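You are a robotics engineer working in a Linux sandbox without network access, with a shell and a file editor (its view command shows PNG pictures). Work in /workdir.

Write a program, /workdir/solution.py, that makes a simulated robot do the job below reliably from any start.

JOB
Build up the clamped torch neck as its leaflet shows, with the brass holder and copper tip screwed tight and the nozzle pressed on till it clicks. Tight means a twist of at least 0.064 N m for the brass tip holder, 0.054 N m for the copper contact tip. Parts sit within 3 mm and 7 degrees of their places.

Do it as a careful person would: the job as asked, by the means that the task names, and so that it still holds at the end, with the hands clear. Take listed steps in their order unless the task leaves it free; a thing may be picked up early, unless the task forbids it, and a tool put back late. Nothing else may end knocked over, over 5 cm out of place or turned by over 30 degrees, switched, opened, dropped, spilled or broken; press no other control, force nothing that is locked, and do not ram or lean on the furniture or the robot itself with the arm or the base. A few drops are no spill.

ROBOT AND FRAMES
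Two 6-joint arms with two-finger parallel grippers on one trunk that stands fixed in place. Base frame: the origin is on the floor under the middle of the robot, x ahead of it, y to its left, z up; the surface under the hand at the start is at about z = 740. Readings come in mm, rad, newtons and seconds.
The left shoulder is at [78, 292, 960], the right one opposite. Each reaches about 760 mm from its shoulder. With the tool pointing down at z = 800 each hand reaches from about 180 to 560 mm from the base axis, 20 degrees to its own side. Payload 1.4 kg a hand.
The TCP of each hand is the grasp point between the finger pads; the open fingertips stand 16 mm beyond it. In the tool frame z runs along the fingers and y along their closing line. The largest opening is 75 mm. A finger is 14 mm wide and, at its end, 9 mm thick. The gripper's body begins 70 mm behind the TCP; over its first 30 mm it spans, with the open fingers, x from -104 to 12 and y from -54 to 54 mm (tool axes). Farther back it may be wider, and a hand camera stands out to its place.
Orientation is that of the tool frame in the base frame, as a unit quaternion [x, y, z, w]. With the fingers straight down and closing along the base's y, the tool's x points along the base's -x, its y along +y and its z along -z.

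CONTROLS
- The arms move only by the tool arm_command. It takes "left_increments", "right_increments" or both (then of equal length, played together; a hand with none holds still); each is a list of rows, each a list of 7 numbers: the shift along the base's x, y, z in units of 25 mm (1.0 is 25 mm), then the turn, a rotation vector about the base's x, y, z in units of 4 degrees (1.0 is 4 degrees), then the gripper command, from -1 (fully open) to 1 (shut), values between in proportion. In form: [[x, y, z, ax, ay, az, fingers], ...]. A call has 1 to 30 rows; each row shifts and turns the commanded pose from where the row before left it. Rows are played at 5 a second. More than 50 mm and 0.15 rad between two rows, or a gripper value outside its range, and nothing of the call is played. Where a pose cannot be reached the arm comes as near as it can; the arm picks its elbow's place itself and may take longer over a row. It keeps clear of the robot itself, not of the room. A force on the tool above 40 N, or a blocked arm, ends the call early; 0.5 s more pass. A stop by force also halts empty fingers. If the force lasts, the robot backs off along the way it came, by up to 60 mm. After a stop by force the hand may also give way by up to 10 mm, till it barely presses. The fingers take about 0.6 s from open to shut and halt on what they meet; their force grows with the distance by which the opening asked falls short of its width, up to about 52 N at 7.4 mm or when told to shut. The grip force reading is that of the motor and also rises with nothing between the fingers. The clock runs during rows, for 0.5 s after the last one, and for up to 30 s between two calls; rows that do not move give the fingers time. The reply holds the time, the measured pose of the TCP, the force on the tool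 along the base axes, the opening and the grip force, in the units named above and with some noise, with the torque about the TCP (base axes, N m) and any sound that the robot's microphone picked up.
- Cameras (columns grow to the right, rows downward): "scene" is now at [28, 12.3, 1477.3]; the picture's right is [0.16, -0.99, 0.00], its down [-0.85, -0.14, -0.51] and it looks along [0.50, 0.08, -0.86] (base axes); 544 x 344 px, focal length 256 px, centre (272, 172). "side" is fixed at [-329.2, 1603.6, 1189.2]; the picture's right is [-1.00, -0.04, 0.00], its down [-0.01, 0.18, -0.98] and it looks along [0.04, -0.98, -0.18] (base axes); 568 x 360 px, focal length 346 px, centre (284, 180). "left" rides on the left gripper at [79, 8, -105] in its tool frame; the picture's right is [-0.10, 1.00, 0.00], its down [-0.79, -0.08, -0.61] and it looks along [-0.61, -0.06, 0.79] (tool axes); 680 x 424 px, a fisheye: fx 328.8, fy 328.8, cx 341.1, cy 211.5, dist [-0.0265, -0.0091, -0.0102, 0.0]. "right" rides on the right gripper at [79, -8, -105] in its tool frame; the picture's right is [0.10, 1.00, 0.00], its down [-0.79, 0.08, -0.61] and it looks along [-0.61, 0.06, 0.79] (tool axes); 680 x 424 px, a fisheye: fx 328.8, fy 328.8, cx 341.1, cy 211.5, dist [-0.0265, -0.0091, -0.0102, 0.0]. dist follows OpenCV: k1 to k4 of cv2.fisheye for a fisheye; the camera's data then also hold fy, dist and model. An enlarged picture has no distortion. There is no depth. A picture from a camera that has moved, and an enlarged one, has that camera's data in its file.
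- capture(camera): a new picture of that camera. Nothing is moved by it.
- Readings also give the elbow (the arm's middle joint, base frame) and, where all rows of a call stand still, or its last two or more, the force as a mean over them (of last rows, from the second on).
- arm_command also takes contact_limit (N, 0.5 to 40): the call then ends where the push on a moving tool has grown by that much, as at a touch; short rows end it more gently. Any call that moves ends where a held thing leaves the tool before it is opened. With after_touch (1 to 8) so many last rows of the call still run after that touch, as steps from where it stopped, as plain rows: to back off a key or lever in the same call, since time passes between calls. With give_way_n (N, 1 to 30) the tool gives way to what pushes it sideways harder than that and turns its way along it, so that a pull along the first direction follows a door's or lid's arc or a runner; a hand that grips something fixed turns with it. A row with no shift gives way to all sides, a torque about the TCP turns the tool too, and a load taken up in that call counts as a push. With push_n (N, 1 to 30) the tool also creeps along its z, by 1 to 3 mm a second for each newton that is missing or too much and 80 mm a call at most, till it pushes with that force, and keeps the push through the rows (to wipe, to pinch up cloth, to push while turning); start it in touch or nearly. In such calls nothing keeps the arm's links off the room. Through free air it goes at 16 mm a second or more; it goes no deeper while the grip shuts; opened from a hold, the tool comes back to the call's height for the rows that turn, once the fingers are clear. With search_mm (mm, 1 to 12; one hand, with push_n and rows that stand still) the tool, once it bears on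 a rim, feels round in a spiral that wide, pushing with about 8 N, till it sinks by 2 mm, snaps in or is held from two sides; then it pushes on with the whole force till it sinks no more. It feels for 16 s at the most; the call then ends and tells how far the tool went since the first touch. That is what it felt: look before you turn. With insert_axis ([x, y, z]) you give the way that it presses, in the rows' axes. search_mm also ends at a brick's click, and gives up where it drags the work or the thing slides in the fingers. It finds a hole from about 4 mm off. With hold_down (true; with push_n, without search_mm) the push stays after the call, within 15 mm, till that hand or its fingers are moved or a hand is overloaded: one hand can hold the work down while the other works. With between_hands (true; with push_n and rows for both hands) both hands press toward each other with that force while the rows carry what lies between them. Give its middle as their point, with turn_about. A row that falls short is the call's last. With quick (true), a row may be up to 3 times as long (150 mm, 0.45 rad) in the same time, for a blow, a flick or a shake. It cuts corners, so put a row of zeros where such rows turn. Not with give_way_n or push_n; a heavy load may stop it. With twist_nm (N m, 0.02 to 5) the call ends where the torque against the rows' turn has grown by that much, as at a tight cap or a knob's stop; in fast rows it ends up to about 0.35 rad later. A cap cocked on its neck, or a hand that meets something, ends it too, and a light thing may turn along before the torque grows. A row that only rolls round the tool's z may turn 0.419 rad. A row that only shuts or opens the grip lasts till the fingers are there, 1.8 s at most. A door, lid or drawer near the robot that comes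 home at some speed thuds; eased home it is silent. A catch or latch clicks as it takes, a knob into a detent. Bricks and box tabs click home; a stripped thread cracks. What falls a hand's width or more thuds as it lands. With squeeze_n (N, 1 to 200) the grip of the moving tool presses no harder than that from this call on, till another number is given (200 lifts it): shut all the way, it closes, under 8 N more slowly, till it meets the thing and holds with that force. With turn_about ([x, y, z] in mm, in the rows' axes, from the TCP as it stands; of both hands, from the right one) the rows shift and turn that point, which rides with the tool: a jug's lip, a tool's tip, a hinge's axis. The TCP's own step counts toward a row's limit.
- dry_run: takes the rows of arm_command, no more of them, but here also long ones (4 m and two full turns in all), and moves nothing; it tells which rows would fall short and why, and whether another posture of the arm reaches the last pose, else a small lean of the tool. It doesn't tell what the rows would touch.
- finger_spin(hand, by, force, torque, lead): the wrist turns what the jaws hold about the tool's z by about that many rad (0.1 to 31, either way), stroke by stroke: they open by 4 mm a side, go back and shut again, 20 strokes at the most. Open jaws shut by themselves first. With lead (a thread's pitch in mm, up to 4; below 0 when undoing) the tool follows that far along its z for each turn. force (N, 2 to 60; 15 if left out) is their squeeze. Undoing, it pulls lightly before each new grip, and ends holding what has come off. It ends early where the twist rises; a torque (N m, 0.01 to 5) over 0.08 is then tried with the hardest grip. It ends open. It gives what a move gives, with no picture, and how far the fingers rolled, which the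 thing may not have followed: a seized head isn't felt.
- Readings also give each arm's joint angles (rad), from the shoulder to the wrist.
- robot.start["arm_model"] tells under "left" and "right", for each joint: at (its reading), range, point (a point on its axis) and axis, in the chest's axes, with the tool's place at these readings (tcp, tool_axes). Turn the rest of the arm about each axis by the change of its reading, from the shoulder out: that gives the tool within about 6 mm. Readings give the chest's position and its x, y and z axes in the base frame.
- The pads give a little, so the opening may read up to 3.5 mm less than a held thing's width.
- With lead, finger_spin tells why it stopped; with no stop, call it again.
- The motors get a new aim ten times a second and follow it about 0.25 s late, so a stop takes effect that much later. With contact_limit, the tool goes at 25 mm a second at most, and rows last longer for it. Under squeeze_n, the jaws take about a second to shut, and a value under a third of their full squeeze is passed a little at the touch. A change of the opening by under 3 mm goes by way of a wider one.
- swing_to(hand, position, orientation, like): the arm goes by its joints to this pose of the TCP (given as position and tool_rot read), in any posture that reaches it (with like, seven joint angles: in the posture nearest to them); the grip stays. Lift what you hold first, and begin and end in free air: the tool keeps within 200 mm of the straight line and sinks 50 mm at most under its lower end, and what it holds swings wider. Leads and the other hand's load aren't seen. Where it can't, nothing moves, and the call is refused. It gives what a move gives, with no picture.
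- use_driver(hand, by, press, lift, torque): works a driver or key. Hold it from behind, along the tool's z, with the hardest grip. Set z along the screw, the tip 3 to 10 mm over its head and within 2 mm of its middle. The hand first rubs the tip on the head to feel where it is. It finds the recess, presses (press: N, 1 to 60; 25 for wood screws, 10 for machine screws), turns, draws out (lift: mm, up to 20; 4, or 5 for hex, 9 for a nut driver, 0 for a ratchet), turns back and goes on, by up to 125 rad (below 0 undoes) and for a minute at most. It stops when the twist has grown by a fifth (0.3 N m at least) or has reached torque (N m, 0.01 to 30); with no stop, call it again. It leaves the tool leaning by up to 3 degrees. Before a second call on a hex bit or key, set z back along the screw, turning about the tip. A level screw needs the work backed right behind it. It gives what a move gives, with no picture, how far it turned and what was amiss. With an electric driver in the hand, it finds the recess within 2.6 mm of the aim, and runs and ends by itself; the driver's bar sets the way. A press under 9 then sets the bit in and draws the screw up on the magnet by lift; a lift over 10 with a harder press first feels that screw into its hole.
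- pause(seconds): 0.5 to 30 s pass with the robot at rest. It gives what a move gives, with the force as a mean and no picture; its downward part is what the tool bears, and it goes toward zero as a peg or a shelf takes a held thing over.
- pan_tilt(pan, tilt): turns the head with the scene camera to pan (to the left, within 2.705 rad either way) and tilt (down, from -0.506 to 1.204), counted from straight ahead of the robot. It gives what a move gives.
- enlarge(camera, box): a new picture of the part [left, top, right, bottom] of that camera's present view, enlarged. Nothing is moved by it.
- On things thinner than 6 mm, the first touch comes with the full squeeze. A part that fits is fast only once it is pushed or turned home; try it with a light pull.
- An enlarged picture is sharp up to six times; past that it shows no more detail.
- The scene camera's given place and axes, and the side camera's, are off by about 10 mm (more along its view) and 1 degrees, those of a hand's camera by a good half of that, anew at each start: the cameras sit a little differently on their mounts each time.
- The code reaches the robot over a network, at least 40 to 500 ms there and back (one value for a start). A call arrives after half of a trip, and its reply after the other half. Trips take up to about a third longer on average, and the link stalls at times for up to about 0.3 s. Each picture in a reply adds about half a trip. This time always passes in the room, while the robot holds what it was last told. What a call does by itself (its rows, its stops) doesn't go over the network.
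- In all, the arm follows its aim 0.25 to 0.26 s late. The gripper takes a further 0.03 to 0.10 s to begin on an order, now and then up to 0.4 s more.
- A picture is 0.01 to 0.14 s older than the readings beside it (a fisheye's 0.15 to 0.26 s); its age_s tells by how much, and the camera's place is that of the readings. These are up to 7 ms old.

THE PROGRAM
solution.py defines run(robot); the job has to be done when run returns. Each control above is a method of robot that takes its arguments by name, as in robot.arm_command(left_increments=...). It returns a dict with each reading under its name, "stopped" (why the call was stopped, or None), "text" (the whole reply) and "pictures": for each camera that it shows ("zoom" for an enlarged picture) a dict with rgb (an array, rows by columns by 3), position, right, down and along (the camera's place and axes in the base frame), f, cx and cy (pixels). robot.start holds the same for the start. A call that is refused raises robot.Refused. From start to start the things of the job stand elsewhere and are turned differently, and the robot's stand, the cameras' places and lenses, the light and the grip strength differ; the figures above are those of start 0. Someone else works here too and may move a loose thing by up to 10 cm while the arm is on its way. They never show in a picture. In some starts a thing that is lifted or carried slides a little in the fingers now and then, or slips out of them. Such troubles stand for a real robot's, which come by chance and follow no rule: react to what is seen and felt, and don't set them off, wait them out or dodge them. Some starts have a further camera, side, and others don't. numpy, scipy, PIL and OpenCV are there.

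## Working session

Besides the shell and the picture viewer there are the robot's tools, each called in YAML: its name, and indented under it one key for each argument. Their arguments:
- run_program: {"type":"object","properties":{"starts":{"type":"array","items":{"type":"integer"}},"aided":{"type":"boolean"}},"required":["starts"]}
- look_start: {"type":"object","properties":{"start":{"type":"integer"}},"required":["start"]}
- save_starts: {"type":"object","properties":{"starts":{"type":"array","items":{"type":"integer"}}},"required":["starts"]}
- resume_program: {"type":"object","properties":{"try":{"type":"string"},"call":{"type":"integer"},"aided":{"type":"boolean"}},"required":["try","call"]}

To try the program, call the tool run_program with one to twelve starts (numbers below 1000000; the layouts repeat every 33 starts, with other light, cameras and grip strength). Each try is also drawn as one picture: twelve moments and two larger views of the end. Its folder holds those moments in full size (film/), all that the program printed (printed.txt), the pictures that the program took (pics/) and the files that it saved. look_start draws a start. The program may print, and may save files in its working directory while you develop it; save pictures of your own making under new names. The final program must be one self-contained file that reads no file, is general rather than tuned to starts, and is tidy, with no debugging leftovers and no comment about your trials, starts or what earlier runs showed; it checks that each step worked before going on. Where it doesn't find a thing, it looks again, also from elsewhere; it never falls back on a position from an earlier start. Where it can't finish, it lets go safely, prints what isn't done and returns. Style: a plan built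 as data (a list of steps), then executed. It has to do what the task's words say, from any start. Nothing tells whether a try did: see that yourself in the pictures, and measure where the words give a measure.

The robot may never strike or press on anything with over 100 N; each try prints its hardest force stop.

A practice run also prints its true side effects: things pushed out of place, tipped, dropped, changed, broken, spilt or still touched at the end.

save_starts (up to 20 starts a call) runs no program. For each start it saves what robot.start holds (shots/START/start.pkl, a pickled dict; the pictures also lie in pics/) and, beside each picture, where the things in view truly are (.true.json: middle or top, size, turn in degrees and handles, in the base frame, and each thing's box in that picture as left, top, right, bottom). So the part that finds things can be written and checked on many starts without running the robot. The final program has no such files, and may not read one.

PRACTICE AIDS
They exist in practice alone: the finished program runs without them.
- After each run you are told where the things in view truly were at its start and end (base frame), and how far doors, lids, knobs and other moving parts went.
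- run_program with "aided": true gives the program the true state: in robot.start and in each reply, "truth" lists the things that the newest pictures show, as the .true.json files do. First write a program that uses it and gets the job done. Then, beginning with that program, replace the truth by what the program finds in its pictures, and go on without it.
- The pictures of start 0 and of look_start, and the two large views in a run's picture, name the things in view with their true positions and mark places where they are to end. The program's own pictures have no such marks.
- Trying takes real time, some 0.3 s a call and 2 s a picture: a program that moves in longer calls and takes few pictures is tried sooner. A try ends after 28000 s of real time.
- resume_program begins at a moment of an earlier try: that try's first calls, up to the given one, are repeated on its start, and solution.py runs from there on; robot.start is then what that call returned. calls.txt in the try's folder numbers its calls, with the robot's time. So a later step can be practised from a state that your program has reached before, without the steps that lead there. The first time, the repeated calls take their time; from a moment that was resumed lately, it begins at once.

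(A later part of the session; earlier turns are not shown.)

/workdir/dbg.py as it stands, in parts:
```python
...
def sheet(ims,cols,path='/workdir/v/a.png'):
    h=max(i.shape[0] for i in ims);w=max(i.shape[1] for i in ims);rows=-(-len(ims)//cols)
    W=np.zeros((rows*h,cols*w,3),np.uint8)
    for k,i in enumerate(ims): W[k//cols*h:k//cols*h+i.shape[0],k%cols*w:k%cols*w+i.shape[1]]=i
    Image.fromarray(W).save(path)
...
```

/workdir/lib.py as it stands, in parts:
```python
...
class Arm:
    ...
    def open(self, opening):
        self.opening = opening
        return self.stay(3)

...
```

run_program:
  starts: [0,6,8,12,13,16,18,11]
  aided: true

```text
start 0: the program crashed; ended at 9 s after 3 calls; force stops 0; side effects: none; picture: runs/028_start0/film.png
truly, at the start (base frame, mm): insulator ring middle [408.0, 93.0, 746.0], turned -136.0 degrees; gas diffuser middle [459.0, 75.0, 752.0], turned -45.0 degrees; brass tip holder middle [443.0, -22.0, 765.0], turned -133.0 degrees; copper contact tip middle [357.0, -93.0, 757.0], turned 73.0 degrees; conical nozzle middle [393.0, 172.0, 778.0], turned 147.0 degrees; yellow control lead middle [407.0, -370.0, 745.0]; blue peg board middle [421.0, -129.0, 753.0], turned -94.0 degrees; yellow plug middle [523.0, -340.0, 749.0], turned -90.0 degrees; black power lead middle [408.0, -505.0, 746.0]; yellow plug middle [523.0, -400.0, 749.0], turned -90.0 degrees; black plug middle [523.0, -475.0, 751.0], turned -90.0 degrees; black plug middle [523.0, -535.0, 751.0], turned -90.0 degrees
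truly, at the end (base frame, mm): insulator ring middle [408.0, 93.0, 746.0], turned -136.0 degrees; gas diffuser middle [459.0, 75.0, 752.0], turned -45.0 degrees; brass tip holder middle [443.0, -22.0, 765.0], turned -133.0 degrees; copper contact tip middle [357.0, -93.0, 757.0], turned 73.0 degrees; conical nozzle middle [393.0, 172.0, 778.0], turned 147.0 degrees; yellow control lead middle [407.0, -370.0, 745.0]; blue peg board middle [421.0, -129.0, 753.0], turned -94.0 degrees; yellow plug middle [523.0, -340.0, 749.0], turned -90.0 degrees; black power lead middle [408.0, -505.0, 746.0]; yellow plug middle [523.0, -400.0, 749.0], turned -90.0 degrees; black plug middle [523.0, -475.0, 751.0], turned -90.0 degrees; black plug middle [523.0, -535.0, 751.0], turned -90.0 degrees
left [0.44 0.11 1.53 1.5  1.57 0.43] True None [-0.  0.  0.  0.  0.  0.]
Traceback (most recent call last):
  File "solution.py", line 6, in run
    A=Arm(link,side,bench)
  File "/workdir/lib.py", line 612, in __init__
    self.lens = link.readings["pictures"][side]
                ~~~~~~~~~~~~~~~~~~~~~~~~~^^^^^^
KeyError: 'right'

start 6: the program crashed; ended at 7 s after 2 calls; force stops 0; side effects: none; picture: runs/028_start6/film.png
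truly, at the start (base frame, mm): insulator ring middle [357.0, -151.0, 754.0], turned -169.0 degrees; gas diffuser middle [309.0, 69.0, 752.0], turned -8.0 degrees; brass tip holder middle [424.0, 60.0, 753.0], turned -175.0 degrees; copper contact tip middle [339.0, -254.0, 757.0], turned 88.0 degrees; conical nozzle middle [284.0, 152.0, 778.0], turned -40.0 degrees; yellow control lead middle [357.0, -320.0, 745.0]; blue peg board middle [368.0, 16.0, 753.0], turned -92.0 degrees; yellow plug middle [473.0, -290.0, 749.0], turned -90.0 degrees; yellow plug middle [473.0, -350.0, 749.0], turned -90.0 degrees; black power lead middle [358.0, -455.0, 746.0]; black plug middle [473.0, -425.0, 751.0], turned -90.0 degrees; black plug middle [473.0, -485.0, 751.0], turned -90.0 degrees
truly, at the end (base frame, mm): insulator ring middle [357.0, -151.0, 754.0], turned -169.0 degrees; gas diffuser middle [309.0, 69.0, 752.0], turned -8.0 degrees; brass tip holder middle [424.0, 60.0, 753.0], turned -175.0 degrees; copper contact tip middle [339.0, -254.0, 757.0], turned 88.0 degrees; conical nozzle middle [284.0, 152.0, 778.0], turned -40.0 degrees; yellow control lead middle [357.0, -320.0, 745.0]; blue peg board middle [368.0, 16.0, 753.0], turned -92.0 degrees; yellow plug middle [473.0, -290.0, 749.0], turned -90.0 degrees; yellow plug middle [473.0, -350.0, 749.0], turned -90.0 degrees; black power lead middle [358.0, -455.0, 746.0]; black plug middle [473.0, -425.0, 751.0], turned -90.0 degrees; black plug middle [473.0, -485.0, 751.0], turned -90.0 degrees
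left [ 0.    0.09  1.56  1.49  1.56 -0.  ] True None [ 0. -0.  0. -0.  0.  0.]
Traceback (most recent call last):
  File "solution.py", line 6, in run
    A=Arm(link,side,bench)
  File "/workdir/lib.py", line 612, in __init__
    self.lens = link.readings["pictures"][side]
                ~~~~~~~~~~~~~~~~~~~~~~~~~^^^^^^
KeyError: 'right'

start 8: the program crashed; ended at 10 s after 3 calls; force stops 0; side effects: none; picture: runs/028_start8/film.png
truly, at the start (base frame, mm): insulator ring middle [401.0, 63.0, 753.0], turned 15.0 degrees; gas diffuser middle [371.0, 44.0, 750.0], turned -130.0 degrees; brass tip holder middle [563.0, 71.0, 753.0], turned -97.0 degrees; copper contact tip middle [291.0, -100.0, 757.0], turned 93.0 degrees; conical nozzle middle [373.0, 113.0, 778.0], turned 114.0 degrees; yellow plug middle [271.0, -257.0, 749.0], turned -135.0 degrees; yellow control lead middle [168.0, -196.0, 745.0]; blue peg board middle [453.0, 71.0, 753.0], turned -128.0 degrees; yellow plug middle [229.0, -299.0, 749.0], turned -135.0 degrees; black plug middle [176.0, -352.0, 751.0], turned -135.0 degrees; leaflet middle [647.0, -212.0, 873.0], turned -116.0 degrees
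truly, at the end (base frame, mm): insulator ring middle [401.0, 63.0, 753.0], turned 15.0 degrees; gas diffuser middle [371.0, 44.0, 750.0], turned -130.0 degrees; brass tip holder middle [563.0, 71.0, 753.0], turned -97.0 degrees; copper contact tip middle [291.0, -100.0, 757.0], turned 93.0 degrees; conical nozzle middle [373.0, 113.0, 778.0], turned 114.0 degrees; yellow plug middle [271.0, -257.0, 749.0], turned -135.0 degrees; yellow control lead middle [168.0, -196.0, 745.0]; yellow plug middle [229.0, -299.0, 749.0], turned -135.0 degrees; black plug middle [176.0, -352.0, 751.0], turned -135.0 degrees; blue peg board middle [453.0, 71.0, 753.0], turned -128.0 degrees; leaflet middle [647.0, -212.0, 873.0], turned -116.0 degrees
left [0.5  0.23 1.39 1.52 1.57 0.5 ] True None [ 0.01 -0.    0.    0.01  0.    0.  ]
Traceback (most recent call last):
  File "solution.py", line 6, in run
    A=Arm(link,side,bench)
  File "/workdir/lib.py", line 612, in __init__
    self.lens = link.readings["pictures"][side]
                ~~~~~~~~~~~~~~~~~~~~~~~~~^^^^^^
KeyError: 'right'

start 12: the program crashed; ended at 10 s after 3 calls; force stops 0; side effects: none; picture: runs/028_start12/film.png
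truly, at the start (base frame, mm): insulator ring middle [578.0, 41.0, 746.0], turned -51.0 degrees; gas diffuser middle [465.0, -35.0, 752.0], turned -115.0 degrees; brass tip holder middle [336.0, -61.0, 746.0], turned -132.0 degrees; copper contact tip middle [418.0, 0.0, 757.0], turned -154.0 degrees; conical nozzle middle [313.0, 69.0, 778.0], turned -87.0 degrees; yellow control lead middle [168.0, -196.0, 745.0]; blue peg board middle [375.0, 37.0, 753.0], turned -136.0 degrees; yellow plug middle [271.0, -257.0, 749.0], turned -135.0 degrees; yellow plug middle [229.0, -299.0, 749.0], turned -135.0 degrees; black plug middle [176.0, -352.0, 751.0], turned -135.0 degrees; leaflet middle [617.0, -199.0, 873.0], turned -140.0 degrees
truly, at the end (base frame, mm): insulator ring middle [578.0, 41.0, 746.0], turned -51.0 degrees; gas diffuser middle [465.0, -35.0, 752.0], turned -115.0 degrees; brass tip holder middle [336.0, -61.0, 746.0], turned -132.0 degrees; copper contact tip middle [418.0, 0.0, 757.0], turned -154.0 degrees; conical nozzle middle [313.0, 69.0, 778.0], turned -87.0 degrees; yellow control lead middle [168.0, -196.0, 745.0]; yellow plug middle [271.0, -257.0, 749.0], turned -135.0 degrees; blue peg board middle [375.0, 37.0, 753.0], turned -136.0 degrees; yellow plug middle [229.0, -299.0, 749.0], turned -135.0 degrees; black plug middle [176.0, -352.0, 751.0], turned -135.0 degrees; leaflet middle [617.0, -199.0, 873.0], turned -140.0 degrees
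left [0.69 0.14 1.49 1.51 1.57 0.69] True None [ 0. -0.  0. -0. -0.  0.]
Traceback (most recent call last):
  File "solution.py", line 6, in run
    A=Arm(link,side,bench)
  File "/workdir/lib.py", line 612, in __init__
    self.lens = link.readings["pictures"][side]
                ~~~~~~~~~~~~~~~~~~~~~~~~~^^^^^^
KeyError: 'right'

start 13: the program crashed; ended at 5 s after 2 calls; force stops 1, the hardest at 42 N; side effects: none; picture: runs/028_start13/film.png
truly, at the start (base frame, mm): insulator ring middle [260.0, -447.0, 746.0], turned 162.0 degrees; gas diffuser middle [388.0, -110.0, 752.0], turned -143.0 degrees; brass tip holder middle [525.0, -177.0, 753.0], turned -5.0 degrees; copper contact tip middle [523.0, -245.0, 757.0], turned -134.0 degrees; conical nozzle middle [362.0, -331.0, 778.0], turned 110.0 degrees; yellow plug middle [236.0, -505.0, 749.0], turned -135.0 degrees; yellow control lead middle [132.0, -443.0, 745.0]; blue peg board middle [361.0, -213.0, 753.0], turned -135.0 degrees; yellow plug middle [193.0, -547.0, 749.0], turned -135.0 degrees; black plug middle [140.0, -600.0, 751.0], turned -135.0 degrees; black power lead middle [37.0, -539.0, 746.0]; black plug middle [98.0, -642.0, 751.0], turned -135.0 degrees; leaflet middle [619.0, -490.0, 873.0], turned -136.0 degrees
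truly, at the end (base frame, mm): insulator ring middle [260.0, -447.0, 746.0], turned 162.0 degrees; gas diffuser middle [388.0, -110.0, 752.0], turned -143.0 degrees; brass tip holder middle [525.0, -177.0, 753.0], turned -5.0 degrees; copper contact tip middle [523.0, -245.0, 757.0], turned -134.0 degrees; conical nozzle middle [362.0, -331.0, 778.0], turned 110.0 degrees; yellow plug middle [236.0, -505.0, 749.0], turned -135.0 degrees; yellow control lead middle [132.0, -443.0, 745.0]; blue peg board middle [361.0, -213.0, 753.0], turned -135.0 degrees; yellow plug middle [193.0, -547.0, 749.0], turned -135.0 degrees; black plug middle [140.0, -600.0, 751.0], turned -135.0 degrees; black power lead middle [37.0, -539.0, 746.0]; black plug middle [98.0, -642.0, 751.0], turned -135.0 degrees; leaflet middle [619.0, -490.0, 873.0], turned -136.0 degrees
left [ 0.    0.09  1.55  1.5   1.57 -0.  ] True stopped in row 16 (left hand): the force on the tool passed its limit at 42 N (the readings are from after the stop); the commanded pose is now the measured one [ 0.95 -0.01 -0.01  0.02 -0.26 -0.15]
Traceback (most recent call last):
  File "solution.py", line 6, in run
    A=Arm(link,side,bench)
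  File "/workdir/lib.py", line 612, in __init__
    self.lens = link.readings["pictures"][side]
                ~~~~~~~~~~~~~~~~~~~~~~~~~^^^^^^
KeyError: 'right'

start 16: the program crashed; ended at 7 s after 2 calls; force stops 0; side effects: none; picture: runs/028_start16/film.png
truly, at the start (base frame, mm): insulator ring middle [262.0, 278.0, 746.0], turned 15.0 degrees; gas diffuser middle [332.0, 432.0, 752.0], turned 55.0 degrees; brass tip holder middle [389.0, 335.0, 753.0], turned -73.0 degrees; copper contact tip middle [192.0, 368.0, 757.0], turned -77.0 degrees; conical nozzle middle [361.0, 288.0, 790.0], turned 16.0 degrees; blue peg board middle [319.0, 326.0, 753.0], turned -45.0 degrees; black power lead middle [645.0, 2.0, 746.0]; yellow control lead middle [549.0, 97.0, 745.0]
truly, at the end (base frame, mm): insulator ring middle [262.0, 278.0, 746.0], turned 15.0 degrees; gas diffuser middle [332.0, 432.0, 752.0], turned 55.0 degrees; brass tip holder middle [389.0, 335.0, 753.0], turned -73.0 degrees; copper contact tip middle [192.0, 368.0, 757.0], turned -77.0 degrees; conical nozzle middle [361.0, 288.0, 790.0], turned 16.0 degrees; black power lead middle [645.0, 2.0, 746.0]; yellow control lead middle [549.0, 97.0, 745.0]
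left [-0.01 -0.12  1.76  1.51  1.57 -0.02] True None [ 0. -0.  0. -0. -0.  0.]
Traceback (most recent call last):
  File "solution.py", line 6, in run
    A=Arm(link,side,bench)
  File "/workdir/lib.py", line 612, in __init__
    self.lens = link.readings["pictures"][side]
                ~~~~~~~~~~~~~~~~~~~~~~~~~^^^^^^
KeyError: 'right'

start 18: the program crashed; ended at 9 s after 3 calls; force stops 0; side effects: none; picture: runs/028_start18/film.png
truly, at the start (base frame, mm): insulator ring middle [345.0, 268.0, 746.0], turned 146.0 degrees; gas diffuser middle [283.0, -74.0, 752.0], turned -110.0 degrees; brass tip holder middle [341.0, -14.0, 746.0], turned -123.0 degrees; copper contact tip middle [464.0, 254.0, 757.0], turned 114.0 degrees; conical nozzle middle [450.0, 165.0, 778.0], turned 77.0 degrees; black plug middle [473.0, -325.0, 751.0], turned -90.0 degrees; black power lead middle [358.0, -355.0, 746.0]; yellow plug middle [473.0, -250.0, 749.0], turned -90.0 degrees; yellow control lead middle [357.0, -220.0, 745.0]; black plug middle [473.0, -385.0, 751.0], turned -90.0 degrees; yellow plug middle [473.0, -190.0, 749.0], turned -90.0 degrees; red plug middle [473.0, -460.0, 748.0], turned -90.0 degrees; blue peg board middle [383.0, 14.0, 753.0], turned -89.0 degrees
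truly, at the end (base frame, mm): insulator ring middle [345.0, 268.0, 746.0], turned 146.0 degrees; gas diffuser middle [283.0, -74.0, 752.0], turned -110.0 degrees; brass tip holder middle [341.0, -14.0, 746.0], turned -123.0 degrees; copper contact tip middle [464.0, 254.0, 757.0], turned 114.0 degrees; conical nozzle middle [450.0, 165.0, 778.0], turned 77.0 degrees; black plug middle [473.0, -325.0, 751.0], turned -90.0 degrees; black power lead middle [358.0, -355.0, 746.0]; yellow plug middle [473.0, -250.0, 749.0], turned -90.0 degrees; yellow control lead middle [357.0, -220.0, 745.0]; black plug middle [473.0, -385.0, 751.0], turned -90.0 degrees; yellow plug middle [473.0, -190.0, 749.0], turned -90.0 degrees; red plug middle [473.0, -460.0, 748.0], turned -90.0 degrees; blue peg board middle [383.0, 14.0, 753.0], turned -89.0 degrees
left [0.18 0.11 1.52 1.5  1.57 0.18] True None [0. 0. 0. 0. 0. 0.]
Traceback (most recent call last):
  File "solution.py", line 6, in run
    A=Arm(link,side,bench)
  File "/workdir/lib.py", line 612, in __init__
    self.lens = link.readings["pictures"][side]
                ~~~~~~~~~~~~~~~~~~~~~~~~~^^^^^^
KeyError: 'right'

start 11: the program crashed; ended at 5 s after 2 calls; force stops 0; side effects: none; picture: runs/028_start11/film.png
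truly, at the start (base frame, mm): insulator ring middle [542.0, 195.0, 746.0], turned -160.0 degrees; gas diffuser middle [397.0, 74.0, 752.0], turned -80.0 degrees; brass tip holder middle [417.0, -107.0, 765.0], turned 86.0 degrees; conical nozzle middle [286.0, -25.0, 778.0], turned -122.0 degrees; yellow control lead middle [238.0, -196.0, 745.0]; blue peg board middle [430.0, -61.0, 753.0], turned -139.0 degrees; yellow plug middle [342.0, -257.0, 749.0], turned -135.0 degrees; yellow plug middle [299.0, -299.0, 749.0], turned -135.0 degrees; black power lead middle [143.0, -292.0, 746.0]; black plug middle [246.0, -352.0, 751.0], turned -135.0 degrees; black plug middle [204.0, -395.0, 751.0], turned -135.0 degrees
truly, at the end (base frame, mm): insulator ring middle [542.0, 195.0, 746.0], turned -160.0 degrees; gas diffuser middle [397.0, 74.0, 752.0], turned -80.0 degrees; brass tip holder middle [417.0, -107.0, 765.0], turned 86.0 degrees; conical nozzle middle [286.0, -25.0, 778.0], turned -122.0 degrees; yellow control lead middle [238.0, -196.0, 745.0]; blue peg board middle [430.0, -61.0, 753.0], turned -139.0 degrees; yellow plug middle [342.0, -257.0, 749.0], turned -135.0 degrees; yellow plug middle [299.0, -299.0, 749.0], turned -135.0 degrees; black power lead middle [143.0, -292.0, 746.0]; black plug middle [246.0, -352.0, 751.0], turned -135.0 degrees; black plug middle [204.0, -395.0, 751.0], turned -135.0 degrees
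left [-0.63  0.07  1.58  1.49  1.58 -0.63] True None [-0. -0.  0. -0. -0. -0.]
Traceback (most recent call last):
  File "solution.py", line 6, in run
    A=Arm(link,side,bench)
  File "/workdir/lib.py", line 612, in __init__
    self.lens = link.readings["pictures"][side]
                ~~~~~~~~~~~~~~~~~~~~~~~~~^^^^^^
KeyError: 'right'
```

```bash
cd /workdir; ls runs/028_start13/film | tail -5; ls shots/13/pics; python - <<'EOF'
from dbg import *
fs=sorted(glob.glob('runs/028_start13/film/*'));ims=[np.asarray(Image.open(f).convert('RGB')) for f in (fs[0],fs[-1])]
ims+=[np.asarray(Image.open(f).convert('RGB')) for f in glob.glob('shots/13/pics/*side.png')+glob.glob('shots/13/pics/*left.png')]
sheet([(255*(i/255.)**.6).astype(np.uint8) for i in ims],2)
EOF
```

```text
07_5s.png
08_5s.png
09_5s.png
10_5s.png
11_5s.png
000_left.json
000_left.png
000_left.true.json
000_right.json
000_right.png
000_right.true.json
000_scene.json
000_scene.png
000_scene.true.json
000_side.json
000_side.png
000_side.true.json
```

View /workdir/v/a.png

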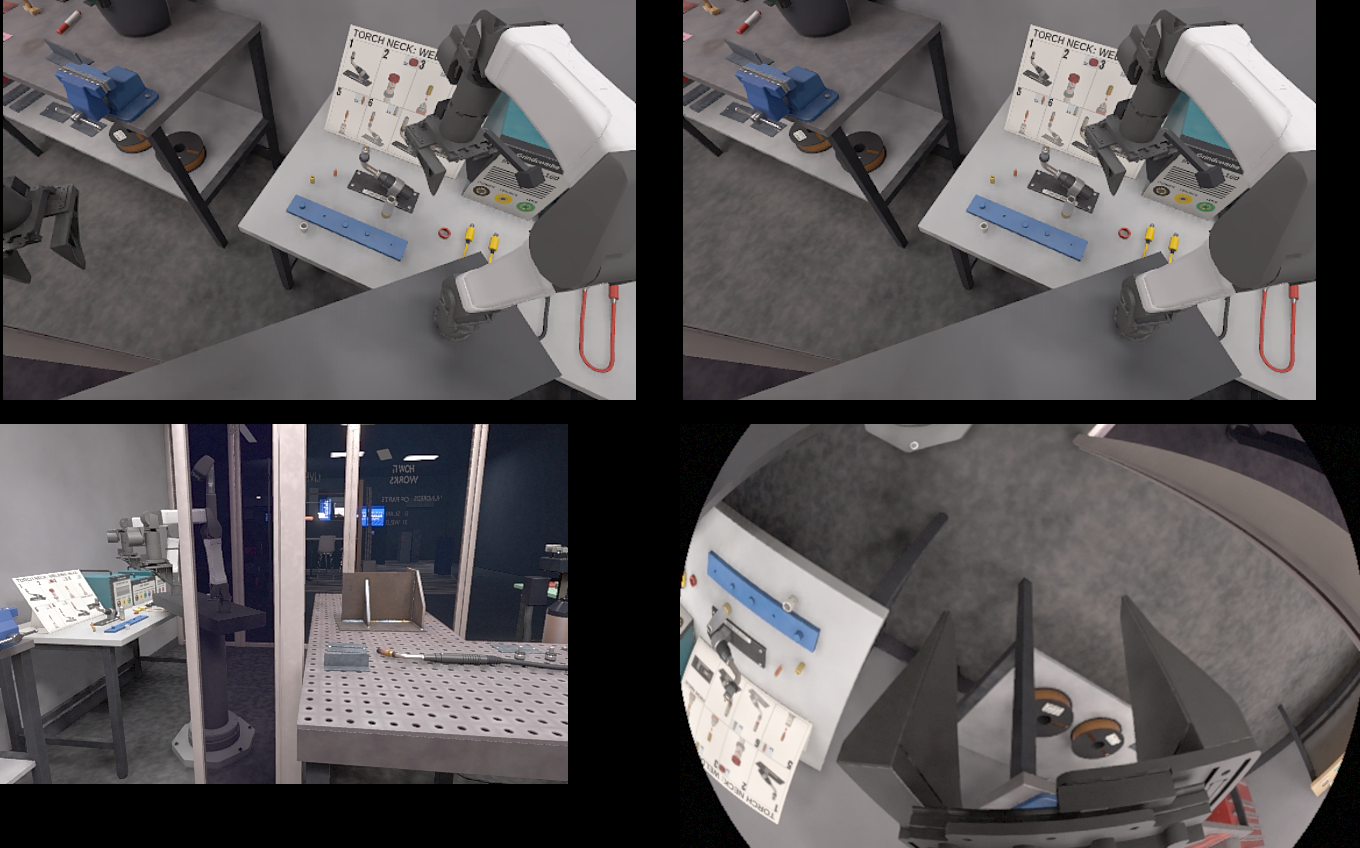

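```bash
cd /workdir && wc -l src/*.py *.py && cat mk.sh v.sh last.sh
```

```text
    83 src/a_geometry.py
   164 src/b_shapes.py
   145 src/c_vision.py
    82 src/d_kinematics.py
   103 src/e_bench.py
   234 src/f_arm.py
    57 src/g_calibrate.py
    18 cal.py
    55 dbg.py
    52 dev.py
    88 exp.py
    39 kin.py
   868 lib.py
    15 mont.py
    21 shapefit.py
    18 solution.py
    11 t1.py
    15 t2.py
    11 t3.py
    20 t4.py
   160 vis.py
  2259 total
#!/bin/bash
# lib.py = all sources; "mk.sh final" also makes it the solution
cd /workdir && cat src/*.py > lib.py && python -m py_compile lib.py && { [ "$1" = final ] && cp lib.py solution.py; true; }
#!/bin/bash
# shrink ims.png of the last run (or $2) into v/a.png
d=${2:-$(ls -d /workdir/runs/* | tail -1)}
python -c "
from PIL import Image
im=Image.open('$d/ims.png');s=${1:-0.45};im.resize((int(im.width*s),int(im.height*s)),Image.LANCZOS).save('/workdir/v/a.png')"
ls -d /workdir/runs/* | tail -${1:-1}
```

```bash
cd /workdir && cat src/a_geometry.py src/b_shapes.py
```

```text
import cv2
import numpy as np

UP = np.array([0.0, 0.0, 1.0])
DEG = np.pi / 180


# ---------------------------------------------------------------- geometry (mm, rad; poses are 4 x 4)

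def unit(v):
    v = np.asarray(v, float)
    return v / np.linalg.norm(v, axis=-1, keepdims=True)


def rotation(vector):
    return cv2.Rodrigues(np.asarray(vector, float))[0]


def rotvec(R):
    half = np.array([R[2, 1] - R[1, 2], R[0, 2] - R[2, 0], R[1, 0] - R[0, 1]]) / 2
    if np.trace(R) > 2.99:
        return half * (1 + half @ half / 6)
    return cv2.Rodrigues(np.ascontiguousarray(R))[0].ravel()


def swing(a, b):
    """The shortest rotation that takes direction a to direction b."""
    axis = np.cross(a, b)
    if np.linalg.norm(axis) < 1e-9:
        return np.eye(3) if np.dot(a, b) > 0 else rotation(np.pi * unit(np.cross(a, [1, 2, 3])))
    return rotation(unit(axis) * np.arctan2(np.linalg.norm(axis), np.dot(a, b)))


def frame(p=(0, 0, 0), R=None):
    T = np.eye(4)
    T[:3, 3] = p
    if R is not None:
        T[:3, :3] = R
    return T


def inverse(T):
    return frame(-T[:3, 3] @ T[:3, :3], T[:3, :3].T)


def carry(T, points):
    return np.asarray(points, float) @ T[:3, :3].T + T[:3, 3]


def nudged(T, step):
    """T shifted by step[:3] and turned about its own origin by the rotation vector step[3:]."""
    return frame(T[:3, 3] + step[:3], rotation(step[3:]) @ T[:3, :3])


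def difference(T, start):
    """The step that nudges start into T."""
    return np.r_[T[:3, 3] - start[:3, 3], rotvec(T[:3, :3] @ start[:3, :3].T)]


def turned(T, angle, centre, axis=UP):
    R = rotation(np.asarray(axis) * angle)
    return frame(centre - R @ centre, R) @ T


def raised(T, height):
    return frame(height * UP) @ T


def spread(shift, turn):
    """The covariance of a pose from standard deviations in mm and degrees."""
    return np.diag(np.r_[np.broadcast_to(shift, 3), np.broadcast_to(turn, 3) * DEG] ** 2)


def tilt_of(T):
    return np.arccos(np.clip(T[2, 2], -1, 1))


def heading(v):
    return np.arctan2(v[1], v[0])


def wrapped(angle, period=2 * np.pi):
    return (angle + period / 2) % period - period / 2


# ---------------------------------------------------------------- shapes, with the edges a camera sees of them

def segments(pairs, step, trim=0.7):
    """Points along straight edges, and the edges' directions."""
    points, directions = [np.zeros((0, 3))], [np.zeros((0, 3))]
    for a, b in pairs:
        a, b = np.asarray(a, float), np.asarray(b, float)
        length = np.linalg.norm(b - a)
        count = max(2, int(length / step))
        points.append(a + np.linspace(trim, length - trim, count)[:, None] * (b - a) / length)
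        directions.append(np.tile((b - a) / length, (count, 1)))
    return np.vstack(points), np.vstack(directions)


def circle(r, z, step):
    count = max(16, int(2 * np.pi * r / step))
    angle = np.arange(count) * 2 * np.pi / count
    out = np.c_[np.cos(angle), np.sin(angle), np.zeros(count)]
    return out * r + z * UP, np.cross(UP, out), out


def joined(edge_sets):
    return tuple(np.vstack(column) for column in zip(*edge_sets))


def behind_convex(points, eye, normals, limits):
    """Which points are hidden by the convex solid normals . x <= limits."""
    room, rate = limits - points @ normals.T, (eye - points) @ normals.T
    at = room / np.where(abs(rate) < 1e-9, 1e-9, rate)
    enter = np.where(rate < 0, at, 0).max(1)
    return np.maximum(enter, 0) < np.where(rate >= 0, at, 1).min(1)


class Lathe:
    """A turned solid: the (r, z) corners of its section, anticlockwise, and the rims that show as lines."""
    GRID = 0.05

    def __init__(self, section, rims=(), bevels=()):
        self.section, self.rims, self.bevels = np.array(section, float), rims, bevels
        self.low = self.section[:, 1].min() - 1
        cells = np.round((self.section - [0, self.low]) / self.GRID).astype(np.int32)
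        solid = cv2.fillPoly(np.zeros(cells.max(0)[::-1] + 20, np.uint8), [cells], 1)
        self.solid = cv2.erode(solid, np.ones((5, 5), np.uint8)).astype(bool)

    def hides(self, points, eye):
        along = points[:, None] + np.geomspace(0.3, 90, 48)[:, None] * unit(eye - points)[:, None]
        row = np.clip((along[..., 2] - self.low) / self.GRID, 0, self.solid.shape[0] - 1).astype(int)
        column = np.minimum(np.hypot(along[..., 0], along[..., 1]) / self.GRID, self.solid.shape[1] - 1)
        return self.solid[row, column.astype(int)].any(1)

    def edges(self, eye, step):
        sides = np.roll(self.section, -1, 0) - self.section
        found, flanks = [], []
        for k, (r, z) in enumerate(self.section):
            dr, dz = sides[k]
            if r > 0:
                points, directions, out = circle(r, z, step)
                facing = [((out * s[1] - UP * s[0]) * (eye - points)).sum(1) > 0 for s in (sides[k - 1], sides[k])]
                convex = sides[k - 1, 0] * dz > sides[k - 1, 1] * dr
                keep = ((facing[0] != facing[1]) & convex) | ((r, z) in self.rims)
                if (r, z) in self.bevels:
                    keep |= (eye[2] - z) * (z - self.section[:, 1].mean()) > 0
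                found.append((points[keep], directions[keep]))
            cosine = (r + (eye[2] - z) * dr / dz) / max(np.hypot(*eye[:2]), 1e-6) if dz > 2 else 1
            if abs(cosine) < 0.98:
                for angle in heading(eye) + np.arccos(cosine) * np.array([-1, 1]):
                    out = np.array([np.cos(angle), np.sin(angle), 0])
                    flanks.append((out * r + UP * z, out * (r + dr) + UP * (z + dz)))
        points, directions = joined(found + [segments(flanks, step, 0.4)])
        seen = ~self.hides(points, eye)
        return points[seen], directions[seen]


class Hexagon:
    """A bored hexagonal bar along z, with flats facing x."""

    def __init__(self, flats, length, bore):
        self.length, self.bore = length, bore
        angle = np.arange(6) * 60 * DEG
        self.faces = np.vstack([np.c_[np.cos(angle), np.sin(angle), np.zeros(6)], UP, -UP])
        self.limits = np.r_[[flats / 2] * 6, length, 0]
        self.corners = self.faces[:6] @ rotation(30 * DEG * UP).T * (flats / 2 / np.cos(30 * DEG) - 0.07)

    def hides(self, points, eye):
        return behind_convex(points, eye, self.faces, self.limits - 0.1)

    def edges(self, eye, step):
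        facing = self.faces @ eye > self.limits
        low, high = self.corners + 0.1 * UP, self.corners + (self.length - 0.1) * UP
        pairs = [(low[k], high[k]) for k in range(6) if facing[k] or facing[(k + 1) % 6]]
        pairs += [(high[k - 1], high[k]) for k in range(6) if facing[k] or facing[6]]
        pairs += [(low[k - 1], low[k]) for k in range(6) if facing[k] or facing[7]]
        holes = [circle(self.bore, z, step)[:2] for z, end in ((self.length - 0.1, 6), (0.1, 7)) if facing[end]]
        return joined([segments(pairs, step)] + holes)


def tube(outer, bore, length, bevel):
    rims = [(r, z) for r in (outer, bore) for z in (bevel, length - bevel)]
    return Lathe([(bore + bevel, 0), (outer - bevel, 0), (outer, bevel), (outer, length - bevel),
                  (outer - bevel, length), (bore + bevel, length), (bore, length - bevel), (bore, bevel)], bevels=rims)


class Fingers:
    """The two fingertips in the tool frame, at a given opening."""
    OUTER = (((7, 2.97, 15), (7, 7.82, -12)), ((7, 8.9, -14), (7, 16.36, -32)), ((6.5, 0.3, 16), (6.5, 2.3, 16)))
    INNER = (((6, 0, 16), (-4, 0, 16)), ((-6, -0.11, 14.5), (-30, 0.94, -9)))
    FACES = np.array([[0, -1, 0], [1, 0, 0], [0, 0, 1], [-0.7, 0, 0.71], [0, 0.96, 0.27], [0, 0, -1]])
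    LIMITS = np.array([0.3, 7.8, 16.8, 15.4, 7.8, 70])

    def __init__(self, gap):
        self.half = np.array([0, gap / 2, 0])

    def hides(self, points, eye):
        return np.any([behind_convex(points * side - self.half, eye * side - self.half, self.FACES, self.LIMITS)
                       for side in ([1, 1, 1], [1, -1, 1])], 0)

    def edges(self, eye, step):
        pairs = []
        for side in (1, -1):
            lines = self.OUTER + (self.INNER if side * eye[1] < self.half[1] - 3 else ())
            pairs += [(np.array(line) + self.half) * [1, side, 1] for line in lines]
        return segments(pairs, step, 0.4)


class Plate:
    """The clamp's black foot with its white label, in the frame of the neck's top face."""
    CENTRE, HALF, THICK = np.array([0, -70, -143.8]), np.array([34.55, 94.6]), 7.4
    LABEL = np.array([[-33, -51], [-20.25, -51], [-20.25, 51], [-33, 51]])
    BODY = (((0, -50, -79), (0, -132, -117), 24), ((0, -50, -79), (0, 0, -52), 12),
            ((0, 0, -52), (0, 0, 0), 15), ((0, -100, -135), (0, -100, -115), 20))

    def hides(self, points, eye):
        hidden = np.zeros(len(points), bool)
        sight = unit(eye - points)[:, None]
        for a, b, radius in self.BODY:
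            to_axis = np.linspace(a, b, 14)[None] - points[:, None]
            ahead = np.maximum((to_axis * sight).sum(-1, keepdims=True), 0)
            hidden |= (np.linalg.norm(to_axis - ahead * sight, axis=-1) < radius).any(1)
        return hidden

    def edges(self, eye, step):
        corners = np.c_[self.HALF * [[-1, -1], [1, -1], [1, 1], [-1, 1]], np.zeros(4)] + self.CENTRE
        label = np.c_[self.LABEL, np.full(4, self.THICK)] + self.CENTRE
        pairs = [(label[k - 1], label[k]) for k in range(4)]
        for k in range(4):
            facing = np.cross(corners[k] - corners[k - 1], UP) @ (eye - corners[k]) > 0
            lift = UP * (0.35 if facing else self.THICK - 0.35)
            pairs.append((corners[k - 1] + lift, corners[k] + lift))
        points, directions = segments(pairs, 3 * step, 1.5)
        seen = ~self.hides(points, eye)
        return points[seen], directions[seen]


NECK = Lathe([(0, -37.4), (12.87, -37.4), (13.45, -36.82), (13.45, -28.68), (12.87, -28.1), (9.8, -28.1), (9.8, -9.93),
              (9.95, -9.92), (9.95, -7.45), (9.8, -7.44), (9.8, -1.22), (8.58, 0), (2.7, 0), (2.7, 6.4), (2.08, 7.85),
              (0, 7.85)], [(9.8, -28.1), (9.95, -9.92), (9.95, -7.45)])
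RING = tube(14.6, 10.43, 11.9, 0.56)
HOLDER = Hexagon(12, 26, 3.38)
DIFFUSER = tube(9.78, 7.45, 24, 0.52)
TIP = Lathe([(0, 0), (2, 0), (2.87, 1.35), (2.87, 8.1), (4.95, 8.1), (4.95, 26), (3.15, 33.3), (2.55, 34), (0, 34)])
NOZZLE = Lathe([(10.6, 0), (12.8, 0), (13.5, 0.7), (13.5, 5.4), (13.6, 5.5), (13.6, 15.5), (13.5, 15.6), (13.5, 54),
                (10.2, 76), (7.9, 76), (10.6, 54)], [(13.6, 5.5), (13.6, 15.5), (10.2, 76), (7.9, 76)])
```

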